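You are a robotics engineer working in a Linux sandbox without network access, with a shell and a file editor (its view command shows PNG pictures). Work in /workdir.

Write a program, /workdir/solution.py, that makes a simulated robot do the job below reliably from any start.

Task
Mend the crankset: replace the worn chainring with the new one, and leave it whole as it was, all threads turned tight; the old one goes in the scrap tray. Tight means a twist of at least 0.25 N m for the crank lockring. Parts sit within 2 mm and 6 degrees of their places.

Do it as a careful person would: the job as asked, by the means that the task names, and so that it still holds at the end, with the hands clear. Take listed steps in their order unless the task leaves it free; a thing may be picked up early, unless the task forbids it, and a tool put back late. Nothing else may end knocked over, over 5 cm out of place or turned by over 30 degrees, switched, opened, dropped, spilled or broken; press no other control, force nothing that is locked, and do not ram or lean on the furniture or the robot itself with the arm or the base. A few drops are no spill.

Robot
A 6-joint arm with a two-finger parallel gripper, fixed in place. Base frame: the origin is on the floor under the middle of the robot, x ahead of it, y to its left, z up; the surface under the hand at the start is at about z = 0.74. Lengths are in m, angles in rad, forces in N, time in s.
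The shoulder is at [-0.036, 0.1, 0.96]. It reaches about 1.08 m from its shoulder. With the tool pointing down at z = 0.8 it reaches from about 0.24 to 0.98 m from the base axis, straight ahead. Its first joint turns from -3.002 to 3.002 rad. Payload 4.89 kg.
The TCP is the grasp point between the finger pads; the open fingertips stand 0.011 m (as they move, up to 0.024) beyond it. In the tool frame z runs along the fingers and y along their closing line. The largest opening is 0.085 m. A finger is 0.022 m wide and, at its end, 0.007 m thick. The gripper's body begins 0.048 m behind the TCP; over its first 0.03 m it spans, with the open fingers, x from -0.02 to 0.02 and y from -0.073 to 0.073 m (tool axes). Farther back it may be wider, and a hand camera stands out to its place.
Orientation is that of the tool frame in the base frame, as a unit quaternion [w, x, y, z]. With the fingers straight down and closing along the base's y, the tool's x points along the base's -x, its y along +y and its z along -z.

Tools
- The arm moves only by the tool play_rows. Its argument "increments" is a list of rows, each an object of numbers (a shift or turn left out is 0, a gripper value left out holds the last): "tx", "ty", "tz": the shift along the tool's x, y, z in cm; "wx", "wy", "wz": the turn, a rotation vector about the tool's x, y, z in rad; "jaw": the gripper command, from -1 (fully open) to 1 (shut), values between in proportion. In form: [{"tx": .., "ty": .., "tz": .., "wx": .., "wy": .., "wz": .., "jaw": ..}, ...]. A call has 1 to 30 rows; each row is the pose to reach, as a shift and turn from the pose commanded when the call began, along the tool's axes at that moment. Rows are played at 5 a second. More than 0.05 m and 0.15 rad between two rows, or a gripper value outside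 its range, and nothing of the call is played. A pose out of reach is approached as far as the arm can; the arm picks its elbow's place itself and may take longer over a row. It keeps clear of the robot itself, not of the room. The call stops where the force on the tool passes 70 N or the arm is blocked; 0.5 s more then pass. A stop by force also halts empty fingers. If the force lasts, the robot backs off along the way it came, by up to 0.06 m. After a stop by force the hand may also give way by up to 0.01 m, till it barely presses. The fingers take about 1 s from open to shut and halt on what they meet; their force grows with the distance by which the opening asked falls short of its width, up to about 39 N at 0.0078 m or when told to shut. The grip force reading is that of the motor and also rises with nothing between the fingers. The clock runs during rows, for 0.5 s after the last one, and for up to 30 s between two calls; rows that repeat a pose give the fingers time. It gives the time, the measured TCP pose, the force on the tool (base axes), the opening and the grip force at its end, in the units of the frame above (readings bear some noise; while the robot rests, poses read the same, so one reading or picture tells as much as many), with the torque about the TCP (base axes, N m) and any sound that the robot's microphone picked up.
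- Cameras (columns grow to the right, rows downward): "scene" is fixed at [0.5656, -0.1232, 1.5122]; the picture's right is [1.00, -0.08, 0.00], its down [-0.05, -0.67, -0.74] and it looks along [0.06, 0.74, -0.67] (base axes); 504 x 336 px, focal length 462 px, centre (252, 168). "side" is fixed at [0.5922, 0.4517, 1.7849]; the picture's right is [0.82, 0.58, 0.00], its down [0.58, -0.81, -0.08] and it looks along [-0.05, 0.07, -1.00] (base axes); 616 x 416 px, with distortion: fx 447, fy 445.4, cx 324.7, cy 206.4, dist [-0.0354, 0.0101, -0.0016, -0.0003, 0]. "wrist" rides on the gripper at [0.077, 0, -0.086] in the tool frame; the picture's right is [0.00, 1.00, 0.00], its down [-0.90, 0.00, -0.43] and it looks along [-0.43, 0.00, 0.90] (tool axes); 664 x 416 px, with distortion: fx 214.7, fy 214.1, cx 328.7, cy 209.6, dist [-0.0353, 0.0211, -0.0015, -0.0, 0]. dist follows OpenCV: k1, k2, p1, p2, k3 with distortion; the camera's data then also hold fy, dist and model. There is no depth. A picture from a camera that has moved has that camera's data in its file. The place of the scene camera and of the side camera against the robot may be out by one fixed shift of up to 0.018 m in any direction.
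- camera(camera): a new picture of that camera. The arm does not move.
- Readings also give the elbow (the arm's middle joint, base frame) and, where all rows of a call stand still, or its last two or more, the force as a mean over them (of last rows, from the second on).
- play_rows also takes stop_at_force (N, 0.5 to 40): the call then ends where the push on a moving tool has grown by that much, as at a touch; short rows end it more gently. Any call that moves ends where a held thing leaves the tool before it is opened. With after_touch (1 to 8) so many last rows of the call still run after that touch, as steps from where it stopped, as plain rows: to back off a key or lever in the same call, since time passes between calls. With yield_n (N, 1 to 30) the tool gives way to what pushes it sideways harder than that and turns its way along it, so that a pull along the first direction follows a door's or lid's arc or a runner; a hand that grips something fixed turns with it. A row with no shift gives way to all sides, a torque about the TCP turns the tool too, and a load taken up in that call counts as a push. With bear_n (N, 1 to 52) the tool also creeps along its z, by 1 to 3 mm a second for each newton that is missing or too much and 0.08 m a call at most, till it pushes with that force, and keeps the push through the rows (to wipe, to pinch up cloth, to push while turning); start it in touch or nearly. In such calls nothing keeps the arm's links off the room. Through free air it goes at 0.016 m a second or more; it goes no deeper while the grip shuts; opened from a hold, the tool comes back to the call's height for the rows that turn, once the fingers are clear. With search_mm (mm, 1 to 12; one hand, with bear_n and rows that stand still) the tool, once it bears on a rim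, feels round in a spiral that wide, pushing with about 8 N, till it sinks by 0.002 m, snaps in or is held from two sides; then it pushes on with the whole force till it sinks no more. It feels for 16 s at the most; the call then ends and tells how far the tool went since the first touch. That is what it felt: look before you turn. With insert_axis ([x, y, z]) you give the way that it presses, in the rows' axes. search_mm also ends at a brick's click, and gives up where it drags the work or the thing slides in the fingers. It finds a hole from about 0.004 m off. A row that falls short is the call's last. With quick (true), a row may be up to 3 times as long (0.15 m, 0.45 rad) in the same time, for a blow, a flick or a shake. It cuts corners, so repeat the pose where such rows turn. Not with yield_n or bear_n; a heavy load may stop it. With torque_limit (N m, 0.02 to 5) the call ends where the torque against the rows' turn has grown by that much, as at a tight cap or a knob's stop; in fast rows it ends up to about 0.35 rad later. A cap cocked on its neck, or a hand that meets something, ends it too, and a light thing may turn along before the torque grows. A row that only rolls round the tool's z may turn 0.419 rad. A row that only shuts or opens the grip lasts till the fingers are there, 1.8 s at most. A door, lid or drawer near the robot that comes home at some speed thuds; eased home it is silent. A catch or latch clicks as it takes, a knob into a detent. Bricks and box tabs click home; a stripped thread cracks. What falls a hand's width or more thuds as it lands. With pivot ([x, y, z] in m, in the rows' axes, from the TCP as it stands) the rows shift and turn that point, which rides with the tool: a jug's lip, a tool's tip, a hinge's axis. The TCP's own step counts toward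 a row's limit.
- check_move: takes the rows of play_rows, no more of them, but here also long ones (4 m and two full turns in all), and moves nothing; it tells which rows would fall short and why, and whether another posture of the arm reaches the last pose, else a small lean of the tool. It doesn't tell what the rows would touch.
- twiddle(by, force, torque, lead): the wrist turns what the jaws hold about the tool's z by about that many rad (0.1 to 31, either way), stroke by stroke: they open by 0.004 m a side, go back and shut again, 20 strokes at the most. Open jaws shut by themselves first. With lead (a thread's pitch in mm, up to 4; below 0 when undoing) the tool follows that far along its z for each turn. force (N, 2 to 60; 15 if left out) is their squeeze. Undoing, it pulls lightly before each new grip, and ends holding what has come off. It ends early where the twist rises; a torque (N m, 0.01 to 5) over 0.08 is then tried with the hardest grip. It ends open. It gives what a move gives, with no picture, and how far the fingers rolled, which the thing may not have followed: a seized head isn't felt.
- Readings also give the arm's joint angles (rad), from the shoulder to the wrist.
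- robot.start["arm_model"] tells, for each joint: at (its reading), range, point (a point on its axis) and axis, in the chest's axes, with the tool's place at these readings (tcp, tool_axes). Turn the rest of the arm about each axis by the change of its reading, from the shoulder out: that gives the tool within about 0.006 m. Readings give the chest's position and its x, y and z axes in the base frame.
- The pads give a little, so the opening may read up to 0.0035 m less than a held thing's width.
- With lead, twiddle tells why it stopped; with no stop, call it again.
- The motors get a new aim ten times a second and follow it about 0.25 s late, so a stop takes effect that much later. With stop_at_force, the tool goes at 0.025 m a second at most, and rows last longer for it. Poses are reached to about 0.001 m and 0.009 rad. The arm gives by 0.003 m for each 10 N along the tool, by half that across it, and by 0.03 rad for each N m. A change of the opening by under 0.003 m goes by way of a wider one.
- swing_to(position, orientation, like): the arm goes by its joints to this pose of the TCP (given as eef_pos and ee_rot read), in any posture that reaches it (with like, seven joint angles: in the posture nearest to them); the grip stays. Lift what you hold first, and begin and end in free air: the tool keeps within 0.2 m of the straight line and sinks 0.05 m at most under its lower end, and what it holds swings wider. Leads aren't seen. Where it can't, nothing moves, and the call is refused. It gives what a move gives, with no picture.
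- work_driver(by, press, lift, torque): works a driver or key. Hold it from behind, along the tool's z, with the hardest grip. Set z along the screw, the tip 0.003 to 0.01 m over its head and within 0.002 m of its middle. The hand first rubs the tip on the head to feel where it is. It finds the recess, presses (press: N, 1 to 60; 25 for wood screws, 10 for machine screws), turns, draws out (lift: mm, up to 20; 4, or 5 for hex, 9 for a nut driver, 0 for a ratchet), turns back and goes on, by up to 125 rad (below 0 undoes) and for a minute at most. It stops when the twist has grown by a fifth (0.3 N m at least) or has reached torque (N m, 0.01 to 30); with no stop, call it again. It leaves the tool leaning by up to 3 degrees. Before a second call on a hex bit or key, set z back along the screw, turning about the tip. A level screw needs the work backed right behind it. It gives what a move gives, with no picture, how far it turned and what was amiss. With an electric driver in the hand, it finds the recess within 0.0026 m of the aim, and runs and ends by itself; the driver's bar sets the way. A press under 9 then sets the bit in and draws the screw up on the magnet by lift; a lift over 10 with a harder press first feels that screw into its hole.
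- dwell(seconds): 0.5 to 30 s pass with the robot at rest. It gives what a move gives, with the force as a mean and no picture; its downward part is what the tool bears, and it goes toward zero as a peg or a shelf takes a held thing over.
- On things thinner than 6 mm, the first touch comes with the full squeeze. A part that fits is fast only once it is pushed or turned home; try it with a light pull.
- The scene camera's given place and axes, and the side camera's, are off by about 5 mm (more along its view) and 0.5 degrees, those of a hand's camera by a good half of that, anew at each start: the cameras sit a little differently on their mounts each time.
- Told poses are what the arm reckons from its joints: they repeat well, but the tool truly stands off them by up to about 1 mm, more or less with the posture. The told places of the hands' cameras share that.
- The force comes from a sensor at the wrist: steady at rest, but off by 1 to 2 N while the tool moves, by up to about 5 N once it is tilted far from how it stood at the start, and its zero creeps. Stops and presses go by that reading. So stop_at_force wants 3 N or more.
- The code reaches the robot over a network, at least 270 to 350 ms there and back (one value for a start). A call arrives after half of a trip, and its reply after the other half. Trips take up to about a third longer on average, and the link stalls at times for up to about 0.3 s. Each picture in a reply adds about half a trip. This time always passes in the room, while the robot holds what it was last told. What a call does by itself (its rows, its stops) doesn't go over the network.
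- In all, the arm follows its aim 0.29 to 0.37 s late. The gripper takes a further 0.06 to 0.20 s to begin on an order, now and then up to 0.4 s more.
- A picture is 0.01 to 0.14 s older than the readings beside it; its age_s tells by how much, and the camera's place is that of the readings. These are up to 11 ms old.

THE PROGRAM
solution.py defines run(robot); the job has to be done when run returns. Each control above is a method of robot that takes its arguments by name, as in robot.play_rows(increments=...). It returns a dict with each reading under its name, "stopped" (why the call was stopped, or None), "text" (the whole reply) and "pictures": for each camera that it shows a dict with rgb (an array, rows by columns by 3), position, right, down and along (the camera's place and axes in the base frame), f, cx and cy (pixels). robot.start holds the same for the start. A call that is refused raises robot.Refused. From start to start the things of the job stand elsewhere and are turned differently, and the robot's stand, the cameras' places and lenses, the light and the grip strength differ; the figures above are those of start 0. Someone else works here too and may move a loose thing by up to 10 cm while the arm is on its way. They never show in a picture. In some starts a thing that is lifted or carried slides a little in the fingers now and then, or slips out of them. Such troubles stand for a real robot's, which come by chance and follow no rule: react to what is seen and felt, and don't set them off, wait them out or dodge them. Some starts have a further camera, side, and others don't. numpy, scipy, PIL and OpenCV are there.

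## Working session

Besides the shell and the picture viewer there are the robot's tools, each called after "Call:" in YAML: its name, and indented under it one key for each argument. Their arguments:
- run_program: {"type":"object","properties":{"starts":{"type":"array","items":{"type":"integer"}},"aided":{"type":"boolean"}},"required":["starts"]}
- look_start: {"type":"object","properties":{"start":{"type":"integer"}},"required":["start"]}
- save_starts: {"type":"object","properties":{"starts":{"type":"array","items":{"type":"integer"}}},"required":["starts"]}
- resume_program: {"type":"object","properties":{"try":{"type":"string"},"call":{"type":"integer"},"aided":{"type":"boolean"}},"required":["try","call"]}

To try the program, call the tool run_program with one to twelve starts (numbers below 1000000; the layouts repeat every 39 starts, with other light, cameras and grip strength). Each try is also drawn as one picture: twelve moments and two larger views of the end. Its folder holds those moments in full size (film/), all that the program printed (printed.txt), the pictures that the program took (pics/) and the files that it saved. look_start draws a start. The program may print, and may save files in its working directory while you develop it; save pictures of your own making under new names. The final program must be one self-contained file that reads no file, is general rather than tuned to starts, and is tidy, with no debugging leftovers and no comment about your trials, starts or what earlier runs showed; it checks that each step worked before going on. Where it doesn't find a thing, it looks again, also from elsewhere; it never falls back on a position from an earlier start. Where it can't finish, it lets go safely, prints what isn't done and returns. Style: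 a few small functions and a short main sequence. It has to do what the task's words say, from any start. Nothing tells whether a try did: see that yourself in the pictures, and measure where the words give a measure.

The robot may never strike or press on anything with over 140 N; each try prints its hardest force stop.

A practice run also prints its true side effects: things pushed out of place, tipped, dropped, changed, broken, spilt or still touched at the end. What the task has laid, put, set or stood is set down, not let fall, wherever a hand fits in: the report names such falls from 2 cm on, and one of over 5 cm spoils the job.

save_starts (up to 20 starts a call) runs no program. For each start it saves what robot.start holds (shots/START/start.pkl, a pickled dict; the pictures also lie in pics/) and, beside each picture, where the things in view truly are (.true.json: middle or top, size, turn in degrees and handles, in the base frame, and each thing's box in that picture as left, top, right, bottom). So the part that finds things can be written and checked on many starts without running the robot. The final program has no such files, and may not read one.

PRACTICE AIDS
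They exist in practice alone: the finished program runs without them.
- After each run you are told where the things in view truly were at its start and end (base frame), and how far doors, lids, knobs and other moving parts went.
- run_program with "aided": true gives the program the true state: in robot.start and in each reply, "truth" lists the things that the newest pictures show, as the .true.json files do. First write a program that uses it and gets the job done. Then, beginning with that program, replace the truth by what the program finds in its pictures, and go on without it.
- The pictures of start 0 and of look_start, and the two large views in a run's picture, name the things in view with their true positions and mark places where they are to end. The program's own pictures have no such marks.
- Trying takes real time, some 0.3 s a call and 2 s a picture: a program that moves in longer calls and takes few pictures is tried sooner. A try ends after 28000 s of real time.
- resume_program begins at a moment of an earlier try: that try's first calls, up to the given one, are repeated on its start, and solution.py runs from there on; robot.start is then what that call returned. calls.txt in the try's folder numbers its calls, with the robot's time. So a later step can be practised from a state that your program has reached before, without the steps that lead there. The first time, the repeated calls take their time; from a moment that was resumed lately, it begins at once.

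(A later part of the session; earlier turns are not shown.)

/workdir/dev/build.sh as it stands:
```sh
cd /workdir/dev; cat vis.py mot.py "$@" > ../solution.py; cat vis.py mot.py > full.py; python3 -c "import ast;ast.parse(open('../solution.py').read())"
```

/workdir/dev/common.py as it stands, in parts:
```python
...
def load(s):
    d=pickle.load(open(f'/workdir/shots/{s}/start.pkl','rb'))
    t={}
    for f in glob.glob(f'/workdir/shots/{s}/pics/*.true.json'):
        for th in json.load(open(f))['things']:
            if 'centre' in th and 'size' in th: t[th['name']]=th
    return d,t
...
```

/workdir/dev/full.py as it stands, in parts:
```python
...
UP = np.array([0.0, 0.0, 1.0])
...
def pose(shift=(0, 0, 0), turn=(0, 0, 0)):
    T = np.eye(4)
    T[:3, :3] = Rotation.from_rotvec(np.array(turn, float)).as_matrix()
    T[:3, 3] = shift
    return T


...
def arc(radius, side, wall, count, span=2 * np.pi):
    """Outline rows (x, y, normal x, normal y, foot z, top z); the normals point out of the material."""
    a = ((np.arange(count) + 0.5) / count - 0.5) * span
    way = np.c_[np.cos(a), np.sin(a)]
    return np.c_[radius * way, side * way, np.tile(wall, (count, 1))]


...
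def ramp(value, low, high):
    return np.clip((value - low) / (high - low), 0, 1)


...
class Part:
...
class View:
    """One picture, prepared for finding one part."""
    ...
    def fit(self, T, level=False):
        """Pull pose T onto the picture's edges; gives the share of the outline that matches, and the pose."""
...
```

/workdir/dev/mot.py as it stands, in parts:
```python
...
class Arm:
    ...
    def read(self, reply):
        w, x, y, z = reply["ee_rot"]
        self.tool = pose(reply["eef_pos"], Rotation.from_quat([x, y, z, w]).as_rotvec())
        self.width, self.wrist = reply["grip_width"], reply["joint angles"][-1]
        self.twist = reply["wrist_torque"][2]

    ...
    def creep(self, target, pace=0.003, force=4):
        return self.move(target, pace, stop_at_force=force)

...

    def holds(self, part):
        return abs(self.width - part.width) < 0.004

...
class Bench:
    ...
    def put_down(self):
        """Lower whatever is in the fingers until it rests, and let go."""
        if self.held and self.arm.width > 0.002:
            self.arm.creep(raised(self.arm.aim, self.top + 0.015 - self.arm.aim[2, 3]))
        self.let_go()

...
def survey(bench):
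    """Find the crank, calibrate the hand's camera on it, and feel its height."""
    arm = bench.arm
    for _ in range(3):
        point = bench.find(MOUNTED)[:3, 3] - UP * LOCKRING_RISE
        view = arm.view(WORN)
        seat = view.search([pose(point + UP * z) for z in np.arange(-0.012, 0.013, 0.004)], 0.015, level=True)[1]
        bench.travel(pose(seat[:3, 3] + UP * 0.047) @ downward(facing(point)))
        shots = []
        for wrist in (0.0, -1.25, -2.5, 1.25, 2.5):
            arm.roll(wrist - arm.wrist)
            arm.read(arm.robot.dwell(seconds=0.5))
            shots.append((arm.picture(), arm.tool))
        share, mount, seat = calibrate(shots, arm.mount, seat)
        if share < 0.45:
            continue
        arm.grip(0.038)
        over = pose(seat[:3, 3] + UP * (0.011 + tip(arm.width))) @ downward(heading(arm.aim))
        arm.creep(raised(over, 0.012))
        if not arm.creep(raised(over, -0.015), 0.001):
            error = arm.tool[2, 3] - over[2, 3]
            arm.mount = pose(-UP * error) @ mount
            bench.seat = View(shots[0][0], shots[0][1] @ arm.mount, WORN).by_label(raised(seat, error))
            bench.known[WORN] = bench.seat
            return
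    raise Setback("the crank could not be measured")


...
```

View /tmp/a.png

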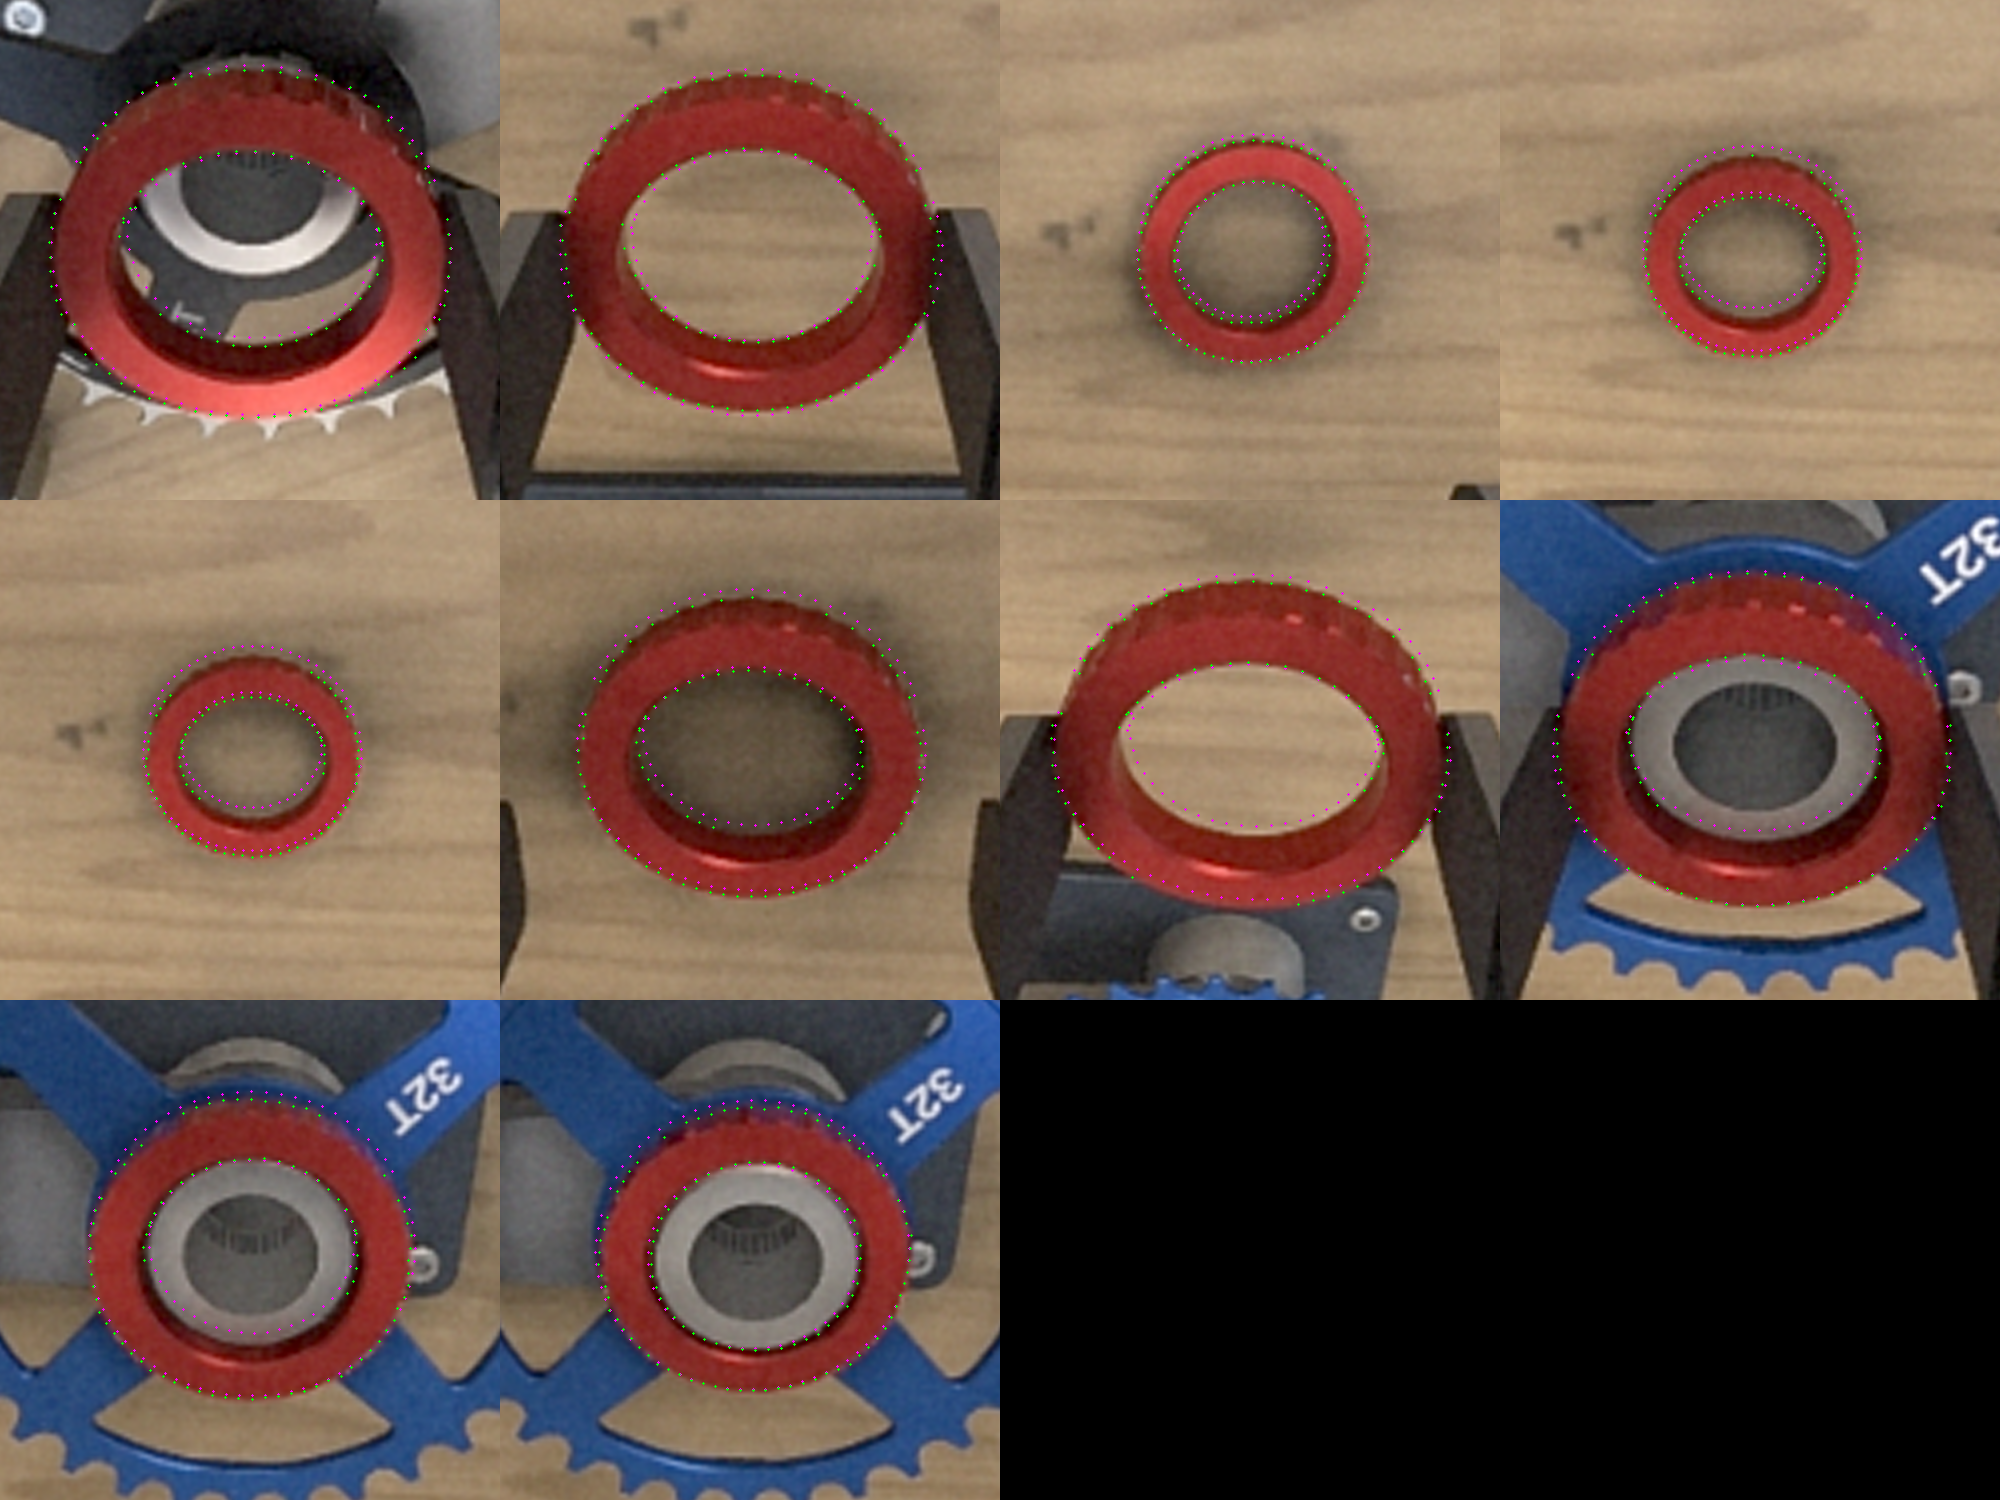

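```bash
cd /workdir/dev; python3 - <<'E'
s=open('mot.py').read()
s=s.replace('''        if self.held and self.arm.width > 0.002:
            self.arm.creep(''','''        self.arm.rest(1.0)
        if self.held and self.arm.width > 0.002:
            self.arm.creep(''')
s=s.replace('''    def holds(self, part):''','''    def rest(self, seconds):
        self.read(self.robot.dwell(seconds=seconds))

    def holds(self, part):''')
s=s.replace("arm.read(arm.robot.dwell(seconds=0.5))","arm.rest(0.5)")
open('mot.py','w').write(s)
E
cat > t7.py <<'E'
import sys
from full import *; from common import *
import full
D=[]
for run in sorted(glob.glob('../runs/01[2-9]_start*')):
    S=pickle.load(open(f'{run}/shots.pkl','rb'))
    seat=S[-1]['seat']; off=None
    for i,s in enumerate(S):
        if s['cam']!='wrist' or not s['truth']: continue
        w=[x for x in s['truth'] if 'worn' in x['name']]
        if off is None and w: off=seat[:3,3]-w[0]['centre']
        t=[x for x in s['truth'] if 'lockring' in x['name']]
        if not t or i<10: continue
        t=t[0]; c=np.array(t['centre']); c[2]=(c[2]+sum(t['foot_top_z']))/3
        if np.linalg.norm(c[:2]-s['tool'][:2,3])>0.06: continue
        kind='held' if s['held'] else 'bench' if c[2]<0.76 else 'crank'
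        D.append((run[-10:],i,kind,s,pose(c+off),t['tilt']))
def lin(r,g,b):
    ratio = (r - g) / (r + g + 20)
    return ramp(ratio, 0.24, 0.42), r-1.9*g+0.9*b
def clip(r,g,b):
    l,c=lin(r,g,b); return l,np.clip(c,0,0.5*np.median(c[l>.9]))
for name,col in (('old',red),('lin',lin),('clip',clip)):
    P=Part('l',np.vstack([arc(0.0273,1,(-.0035,.0037),72),arc(0.0185,-1,(-.0035,.0037),48)]),.009,col,.004,1)
    print(name)
    for run,i,kind,s,T,tl in D:
        v=View(s['pic'],s['tool']@s['mount'],P); sh,Q=v.fit(T)
        R=s['tool'][:3,:3]
        print(run,i,kind,'%.2f'%sh,(Q-T)[:3,3]@R*1000,np.degrees((Q[:3,2]-UP)@R)[:2],tl)
E
sh build.sh dbg.py; python3 t7.py
```

```text
old
012_start0 10 held 0.67 [ 1.39  0.32 -2.91] [ 1.88 -0.18] 0
012_start0 11 held 0.72 [-0.89 -0.64  1.78] [1.65 0.23] 3
012_start0 12 bench 0.92 [-0.75 -0.29  0.81] [ 6.45 -2.57] 0
012_start0 34 bench 0.90 [-2.93 -0.5   1.87] [ 4.53 -0.07] 0
012_start0 35 bench 0.91 [-3.2  -0.35  2.41] [ 5.   -0.48] 0
012_start0 36 bench 0.90 [-1.28 -0.74  0.66] [ 2.27 -0.13] 0
012_start0 37 held 0.66 [-0.59 -0.81 -0.32] [2.83 0.71] 0
012_start0 38 held 0.72 [-0.3 -0.  -1.2] [-1.58 -0.33] 3
012_start0 39 held 0.72 [-0.52  0.15 -0.05] [-0.45 -0.06] 2
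012_start0 40 held 0.67 [-0.27 -0.22  0.22] [2.05 0.03] 0
012_start0 41 crank 0.72 [-1.07 -0.81  0.94] [7.43 1.05] 0
012_start0 42 crank 0.72 [-1.09 -0.86  0.96] [7.65 0.49] 0
012_start0 43 crank 0.62 [-0.17  0.12  0.49] [3.64 0.99] 0
12_start22 10 held 0.64 [ 1.46 -0.12 -2.86] [ 1.3  -0.67] 0
12_start22 11 held 0.68 [-0.73  0.62  1.  ] [0.85 0.4 ] 3
12_start22 12 held 0.73 [-0.44  0.39 -0.33] [-1.16  0.09] 2
12_start22 13 held 0.88 [-0.57  1.21 -0.27] [ 0.95 -0.3 ] 1
12_start22 14 bench 0.91 [-2.78  0.67  2.41] [5.18 0.25] 0
12_start22 41 bench 0.91 [-2.8   0.23  2.26] [4.63 0.14] 0
12_start22 42 bench 0.91 [-2.69  0.15  1.91] [4.2  0.01] 0
12_start22 43 bench 0.90 [-1.32  0.41  0.56] [ 1.92 -0.35] 0
12_start22 44 held 0.73 [-0.05  0.69 -0.52] [2.56 0.45] 0
12_start22 45 held 0.70 [-0.39  0.43  0.7 ] [-0.31 -0.32] 2
12_start22 46 held 0.75 [ 0.11  0.44 -0.31] [-1.71  0.02] 3
12_start22 47 held 0.70 [-1.19  0.61  1.85] [2.75 0.14] 0
12_start22 48 crank 0.72 [-1.39  0.28  1.18] [7.19 1.1 ] 0
12_start22 49 crank 0.73 [-1.52  0.33  1.62] [7.38 1.07] 0
12_start22 50 crank 0.63 [-0.25  0.27  0.3 ] [3.73 0.99] 0
lin
012_start0 10 held 0.84 [-0.14  0.23 -0.13] [ 3.44 -0.07] 0
012_start0 11 held 0.83 [-0.46 -0.62  1.11] [1.35 0.02] 3
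012_start0 12 bench 0.78 [-0.89 -0.19  2.31] [18.65 -6.62] 0
012_start0 34 bench 0.68 [-4.72 -0.39  4.53] [14.98 -0.03] 0
012_start0 35 bench 0.73 [-4.52 -0.2   4.26] [14.21 -0.17] 0
012_start0 36 bench 0.85 [-0.92 -0.64  0.31] [2.98 0.48] 0
012_start0 37 held 0.85 [-0.54 -0.87  0.14] [ 3.21 -0.04] 0
012_start0 38 held 0.90 [-0.39 -0.04 -1.01] [-0.5  -0.43] 3
012_start0 39 held 0.91 [-0.57  0.12  0.12] [ 0.83 -0.27] 2
012_start0 40 held 0.79 [-0.12 -0.18 -0.01] [ 3.12 -0.19] 0
012_start0 41 crank 0.74 [-0.68 -0.74  0.35] [6.44 0.96] 0
012_start0 42 crank 0.68 [-0.76 -0.77  0.58] [6.77 0.6 ] 0
012_start0 43 crank 0.68 [-0.03  0.1   0.06] [3.87 0.04] 0
12_start22 10 held 0.80 [-0.06 -0.1  -0.1 ] [ 2.97 -0.23] 0
12_start22 11 held 0.85 [-0.4   0.63  0.51] [0.69 0.85] 3
12_start22 12 held 0.88 [-1.06  0.42  0.88] [1.39 0.18] 2
12_start22 13 held 0.87 [-0.85  1.27  0.31] [ 2.35 -0.03] 1
12_start22 14 bench 0.81 [-3.73  0.76  4.21] [9.52 0.27] 0
12_start22 41 bench 0.69 [-3.85  0.35  3.82] [14.01  0.37] 0
12_start22 42 bench 0.79 [-3.72  0.23  4.07] [8.91 0.83] 0
12_start22 43 bench 0.82 [-1.13  0.41  0.47] [3.16 0.22] 0
12_start22 44 held 0.84 [-0.09  0.65  0.03] [ 2.94 -0.07] 0
12_start22 45 held 0.87 [-0.06  0.36  0.32] [ 0.49 -0.67] 2
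12_start22 46 held 0.88 [ 0.17  0.45 -0.19] [-0.74 -0.22] 3
12_start22 47 held 0.79 [-0.98  0.62  1.57] [3.22 0.03] 0
12_start22 48 crank 0.72 [-0.85  0.29  0.43] [5.63 0.5 ] 0
12_start22 49 crank 0.74 [-0.96  0.37  0.66] [6.45 0.34] 0
12_start22 50 crank 0.69 [-0.21  0.29 -0.07] [3.82 0.25] 0
clip
012_start0 10 held 0.97 [ 0.75  0.35 -2.32] [ 2.02 -0.26] 0
012_start0 11 held 0.88 [ 0.92 -0.53 -1.56] [-1.45 -0.3 ] 3
012_start0 12 bench 0.99 [ 0.76 -0.7  -5.47] [-0.5  -0.61] 0
012_start0 34 bench 1.00 [-0.17 -0.38 -5.22] [0.42 0.02] 0
012_start0 35 bench 1.00 [-0.21 -0.25 -5.19] [ 0.59 -0.25] 0
012_start0 36 bench 0.96 [ 0.01 -0.59 -2.37] [1.25 0.01] 0
012_start0 37 held 0.89 [ 0.28 -0.77 -1.58] [ 2.97 -0.02] 0
012_start0 38 held 0.86 [ 0.5   0.01 -2.84] [-1.   -0.47] 3
012_start0 39 held 0.88 [ 0.41  0.22 -1.9 ] [-0.23 -0.25] 2
012_start0 40 held 0.84 [ 0.64 -0.14 -1.74] [ 2.21 -0.12] 0
012_start0 41 crank 0.91 [ 0.61 -0.77 -3.53] [1.51 0.26] 0
012_start0 42 crank 0.91 [ 0.55 -0.78 -3.34] [1.69 0.25] 0
012_start0 43 crank 0.78 [ 1.29  0.06 -3.91] [-0.13  0.63] 0
12_start22 10 held 0.95 [ 0.91 -0.14 -2.28] [ 1.79 -0.61] 0
12_start22 11 held 0.88 [ 0.58  0.62 -1.34] [-0.78  0.65] 3
12_start22 12 held 0.91 [ 0.21  0.44 -1.43] [-0.58  0.19] 2
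12_start22 13 held 0.93 [ 0.22  1.3  -1.8 ] [0.58 0.33] 1
12_start22 14 bench 1.00 [ 0.15  0.73 -4.99] [ 0.77 -0.16] 0
12_start22 41 bench 1.00 [ 0.25  0.35 -5.3 ] [ 0.51 -0.11] 0
12_start22 42 bench 1.00 [ 0.17  0.31 -5.25] [ 0.44 -0.09] 0
12_start22 43 bench 0.95 [-0.15  0.47 -2.09] [1.5  0.08] 0
12_start22 44 held 0.83 [ 0.73  0.63 -1.62] [2.86 0.  ] 0
12_start22 45 held 0.83 [ 0.93  0.38 -1.78] [-0.4  -0.41] 2
12_start22 46 held 0.84 [ 1.05  0.4  -2.01] [-1.1 -0.3] 3
12_start22 47 held 0.93 [ 0.07  0.57 -0.52] [ 2.06 -0.01] 0
12_start22 48 crank 0.91 [ 0.4   0.38 -3.41] [1.65 0.13] 0
12_start22 49 crank 0.93 [ 0.39  0.46 -3.31] [1.5  0.37] 0
12_start22 50 crank 0.82 [ 1.3   0.34 -4.2 ] [0.27 0.31] 0
```

Call:
run_program:
  starts: [40,42,44,45,48,49]
  aided: true

```text
start 40: the program ran to its end; ended at 432 s after 265 calls; force stops 0; side effects: none; picture: runs/013_start40/film.png
truly, at the start (base frame, m): new chainring middle [0.795, 0.505, 0.789], turned -49.0 degrees; crank lockring middle [0.544, 0.587, 0.806], turned -45.0 degrees; worn chainring middle [0.544, 0.587, 0.8], turned -45.0 degrees; scrap tray top [0.396, 0.721, 0.744], turned -45.0 degrees
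truly, at the end (base frame, m): new chainring middle [0.545, 0.587, 0.8], turned -45.0 degrees; crank lockring middle [0.544, 0.587, 0.806], turned -26.0 degrees; worn chainring middle [0.396, 0.722, 0.746], turned -29.0 degrees; scrap tray top [0.396, 0.721, 0.744], turned -45.0 degrees; scrap tray middle [0.396, 0.721, 0.755], turned -45.0 degrees; ring stand middle [0.795, 0.505, 0.767], turned -49.0 degrees
132 SETBACK #72 the crank lockring is not in the fingers
427 SETBACK #262 the crankset does not look whole
Stopped: the crankset does not look whole. Not done: check crankset

start 42: the program ran to its end; ended at 500 s after 314 calls; force stops 0; side effects: none; picture: runs/013_start42/film.png
truly, at the start (base frame, m): new chainring middle [0.617, 0.263, 0.789], turned -65.0 degrees; crank lockring middle [0.474, 0.587, 0.806], turned -45.0 degrees; worn chainring middle [0.474, 0.587, 0.8], turned -45.0 degrees; scrap tray top [0.325, 0.721, 0.744], turned -45.0 degrees; scrap tray middle [0.325, 0.721, 0.755], turned -45.0 degrees
truly, at the end (base frame, m): new chainring middle [0.474, 0.587, 0.8], turned -45.0 degrees; crank lockring middle [0.474, 0.587, 0.806], turned -81.0 degrees; worn chainring middle [0.326, 0.722, 0.746], turned -24.0 degrees; scrap tray top [0.325, 0.721, 0.744], turned -45.0 degrees; scrap tray middle [0.325, 0.721, 0.755], turned -45.0 degrees; ring stand middle [0.617, 0.263, 0.767], turned -65.0 degrees
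259 SETBACK #161 the crank lockring is no longer there
290 SETBACK #184 the crank lockring is not in the fingers
321 SETBACK #205 the crank lockring is not in the fingers
352 SETBACK #228 the crank lockring is not in the fingers
495 SETBACK #311 the crankset does not look whole
Stopped: the crankset does not look whole. Not done: check crankset

start 44: the program ran to its end; ended at 392 s after 243 calls; force stops 0; side effects: none; picture: runs/013_start44/film.png
truly, at the start (base frame, m): new chainring middle [0.822, 0.55, 0.789], turned -79.0 degrees; crank lockring middle [0.58, 0.693, 0.806], turned -45.0 degrees; worn chainring middle [0.58, 0.693, 0.8], turned -45.0 degrees; scrap tray top [0.431, 0.827, 0.744], turned -45.0 degrees; left catch middle [0.655, -0.146, 1.078], turned to 0.1 degrees (shut 0.0, open 70.0); top tool chest drawer middle [0.602, -0.248, 0.872], slid to 0.0 (shut 0.0, open 0.375); tool box lid middle [0.656, -0.302, 1.118], turned to -0.0 degrees (shut 0.0, open 105.0); tool box middle [0.657, -0.303, 1.022], turned -135.0 degrees
truly, at the end (base frame, m): new chainring middle [0.58, 0.693, 0.8], turned -45.0 degrees; crank lockring middle [0.58, 0.693, 0.806], turned -51.0 degrees; worn chainring middle [0.431, 0.827, 0.746], turned -27.0 degrees; scrap tray top [0.431, 0.827, 0.744], turned -45.0 degrees; scrap tray middle [0.431, 0.827, 0.755], turned -45.0 degrees; ring stand middle [0.822, 0.55, 0.767], turned -79.0 degrees
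truly, parts that move: left catch turns from 0 (shut) to 70 (open) degrees: 0.1 at the start, 0.1 to 0.1 on the way, 0.1 at the end; top tool chest drawer slides from 0 (shut) to 375 (open) mm: 0 at the start, 0 to 0 on the way, 0 at the end; tool box lid turns from 0 (shut) to 105 (open) degrees: -0 at the start, -0 to -0 on the way, -0 at the end
The crankset is mended.

start 45: the program ran to its end; ended at 379 s after 238 calls; force stops 0; side effects: none; picture: runs/013_start45/film.png
truly, at the start (base frame, m): new chainring middle [0.559, 0.427, 0.789], turned -17.0 degrees; crank lockring middle [0.438, 0.693, 0.806], turned -45.0 degrees; worn chainring middle [0.438, 0.693, 0.8], turned -45.0 degrees; scrap tray top [0.29, 0.827, 0.744], turned -45.0 degrees; ring stand middle [0.559, 0.427, 0.767], turned -17.0 degrees
truly, at the end (base frame, m): new chainring middle [0.439, 0.693, 0.8], turned -45.0 degrees; crank lockring middle [0.438, 0.693, 0.806], turned -70.0 degrees; worn chainring middle [0.289, 0.827, 0.746], turned -20.0 degrees; scrap tray top [0.29, 0.827, 0.744], turned -45.0 degrees; scrap tray middle [0.29, 0.827, 0.755], turned -45.0 degrees; ring stand middle [0.559, 0.427, 0.767], turned -17.0 degrees
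The crankset is mended.

start 48: the program ran to its end; ended at 636 s after 455 calls; force stops 1, the hardest at 70 N; side effects: cr ring is still touched; cr ring does not stay where it was left; picture: runs/013_start48/film.png
truly, at the start (base frame, m): new chainring middle [0.614, 0.418, 0.789], turned -19.0 degrees; crank lockring middle [0.509, 0.693, 0.806], turned -45.0 degrees; worn chainring middle [0.509, 0.693, 0.8], turned -45.0 degrees; scrap tray top [0.361, 0.827, 0.744], turned -45.0 degrees; ring stand middle [0.614, 0.418, 0.767], turned -19.0 degrees
truly, at the end (base frame, m): new chainring middle [0.5, 0.683, 0.802], turned -80.0 degrees; crank lockring middle [0.461, 0.615, 0.744], turned 30.0 degrees; worn chainring middle [0.36, 0.828, 0.746], turned -24.0 degrees; scrap tray top [0.36, 0.828, 0.744], turned -45.0 degrees; scrap tray middle [0.36, 0.828, 0.755], turned -45.0 degrees; ring stand middle [0.614, 0.418, 0.767], turned -19.0 degrees
t 70 N'}
541 EXTRA {'stops so far': '1, the hardest at 70 N'}
543 EXTRA {'stops so far': '1, the hardest at 70 N'}
545 EXTRA {'stops so far': '1, the hardest at 70 N'}
546 EXTRA {'stops so far': '1, the hardest at 70 N'}
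548 EXTRA {'stops so far': '1, the hardest at 70 N'}
550 EXTRA {'stops so far': '1, the hardest at 70 N'}
552 EXTRA {'stops so far': '1, the hardest at 70 N'}
554 EXTRA {'stops so far': '1, the hardest at 70 N'}
556 EXTRA {'stops so far': '1, the hardest at 70 N'}
558 EXTRA {'stops so far': '1, the hardest at 70 N'}
560 EXTRA {'stops so far': '1, the hardest at 70 N'}
562 EXTRA {'stops so far': '1, the hardest at 70 N'}
564 EXTRA {'stops so far': '1, the hardest at 70 N'}
566 EXTRA {'stops so far': '1, the hardest at 70 N'}
568 EXTRA {'stops so far': '1, the hardest at 70 N'}
570 EXTRA {'stops so far': '1, the hardest at 70 N'}
572 EXTRA {'stops so far': '1, the hardest at 70 N'}
574 EXTRA {'stops so far': '1, the hardest at 70 N'}
577 EXTRA {'stops so far': '1, the hardest at 70 N'}
580 EXTRA {'stops so far': '1, the hardest at 70 N'}
582 EXTRA {'stops so far': '1, the hardest at 70 N'}
585 EXTRA {'stops so far': '1, the hardest at 70 N'}
589 EXTRA {'stops so far': '1, the hardest at 70 N'}
591 EXTRA {'stops so far': '1, the hardest at 70 N'}
597 EXTRA {'stops so far': '1, the hardest at 70 N'}
600 EXTRA {'stops so far': '1, the hardest at 70 N'}
602 EXTRA {'stops so far': '1, the hardest at 70 N'}
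604 EXTRA {'stops so far': '1, the hardest at 70 N'}
606 EXTRA {'stops so far': '1, the hardest at 70 N'}
608 EXTRA {'stops so far': '1, the hardest at 70 N'}
609 EXTRA {'stops so far': '1, the hardest at 70 N'}
611 EXTRA {'stops so far': '1, the hardest at 70 N'}
613 EXTRA {'stops so far': '1, the hardest at 70 N'}
615 EXTRA {'stops so far': '1, the hardest at 70 N'}
617 EXTRA {'stops so far': '1, the hardest at 70 N'}
620 EXTRA {'stops so far': '1, the hardest at 70 N'}
622 EXTRA {'stops so far': '1, the hardest at 70 N'}
624 EXTRA {'stops so far': '1, the hardest at 70 N'}
626 EXTRA {'stops so far': '1, the hardest at 70 N'}
628 EXTRA {'stops so far': '1, the hardest at 70 N'}
630 EXTRA {'stops so far': '1, the hardest at 70 N'}
631 EXTRA {'stops so far': '1, the hardest at 70 N'}
Stopped: the crank lockring does not stay in its place. Not done: start lockring, tighten, check crankset
633 EXTRA {'stops so far': '1, the hardest at 70 N'}
635 EXTRA {'stops so far': '1, the hardest at 70 N'}
636 EXTRA {'stops so far': '1, the hardest at 70 N'}

start 49: the program ran to its end; ended at 391 s after 225 calls; force stops 0; side effects: none; picture: runs/013_start49/film.png
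truly, at the start (base frame, m): new chainring middle [0.791, 0.414, 0.789], turned -8.0 degrees; crank lockring middle [0.544, 0.658, 0.806], turned -45.0 degrees; worn chainring middle [0.544, 0.658, 0.8], turned -45.0 degrees; scrap tray top [0.396, 0.792, 0.744], turned -45.0 degrees
truly, at the end (base frame, m): new chainring middle [0.544, 0.657, 0.8], turned -45.0 degrees; crank lockring middle [0.544, 0.658, 0.806], turned -53.0 degrees; worn chainring middle [0.396, 0.792, 0.746], turned -26.0 degrees; scrap tray top [0.396, 0.792, 0.744], turned -45.0 degrees; scrap tray middle [0.396, 0.792, 0.755], turned -45.0 degrees; ring stand middle [0.791, 0.414, 0.767], turned -8.0 degrees
386 SETBACK #222 the crankset does not look whole
Stopped: the crankset does not look whole. Not done: check crankset
```

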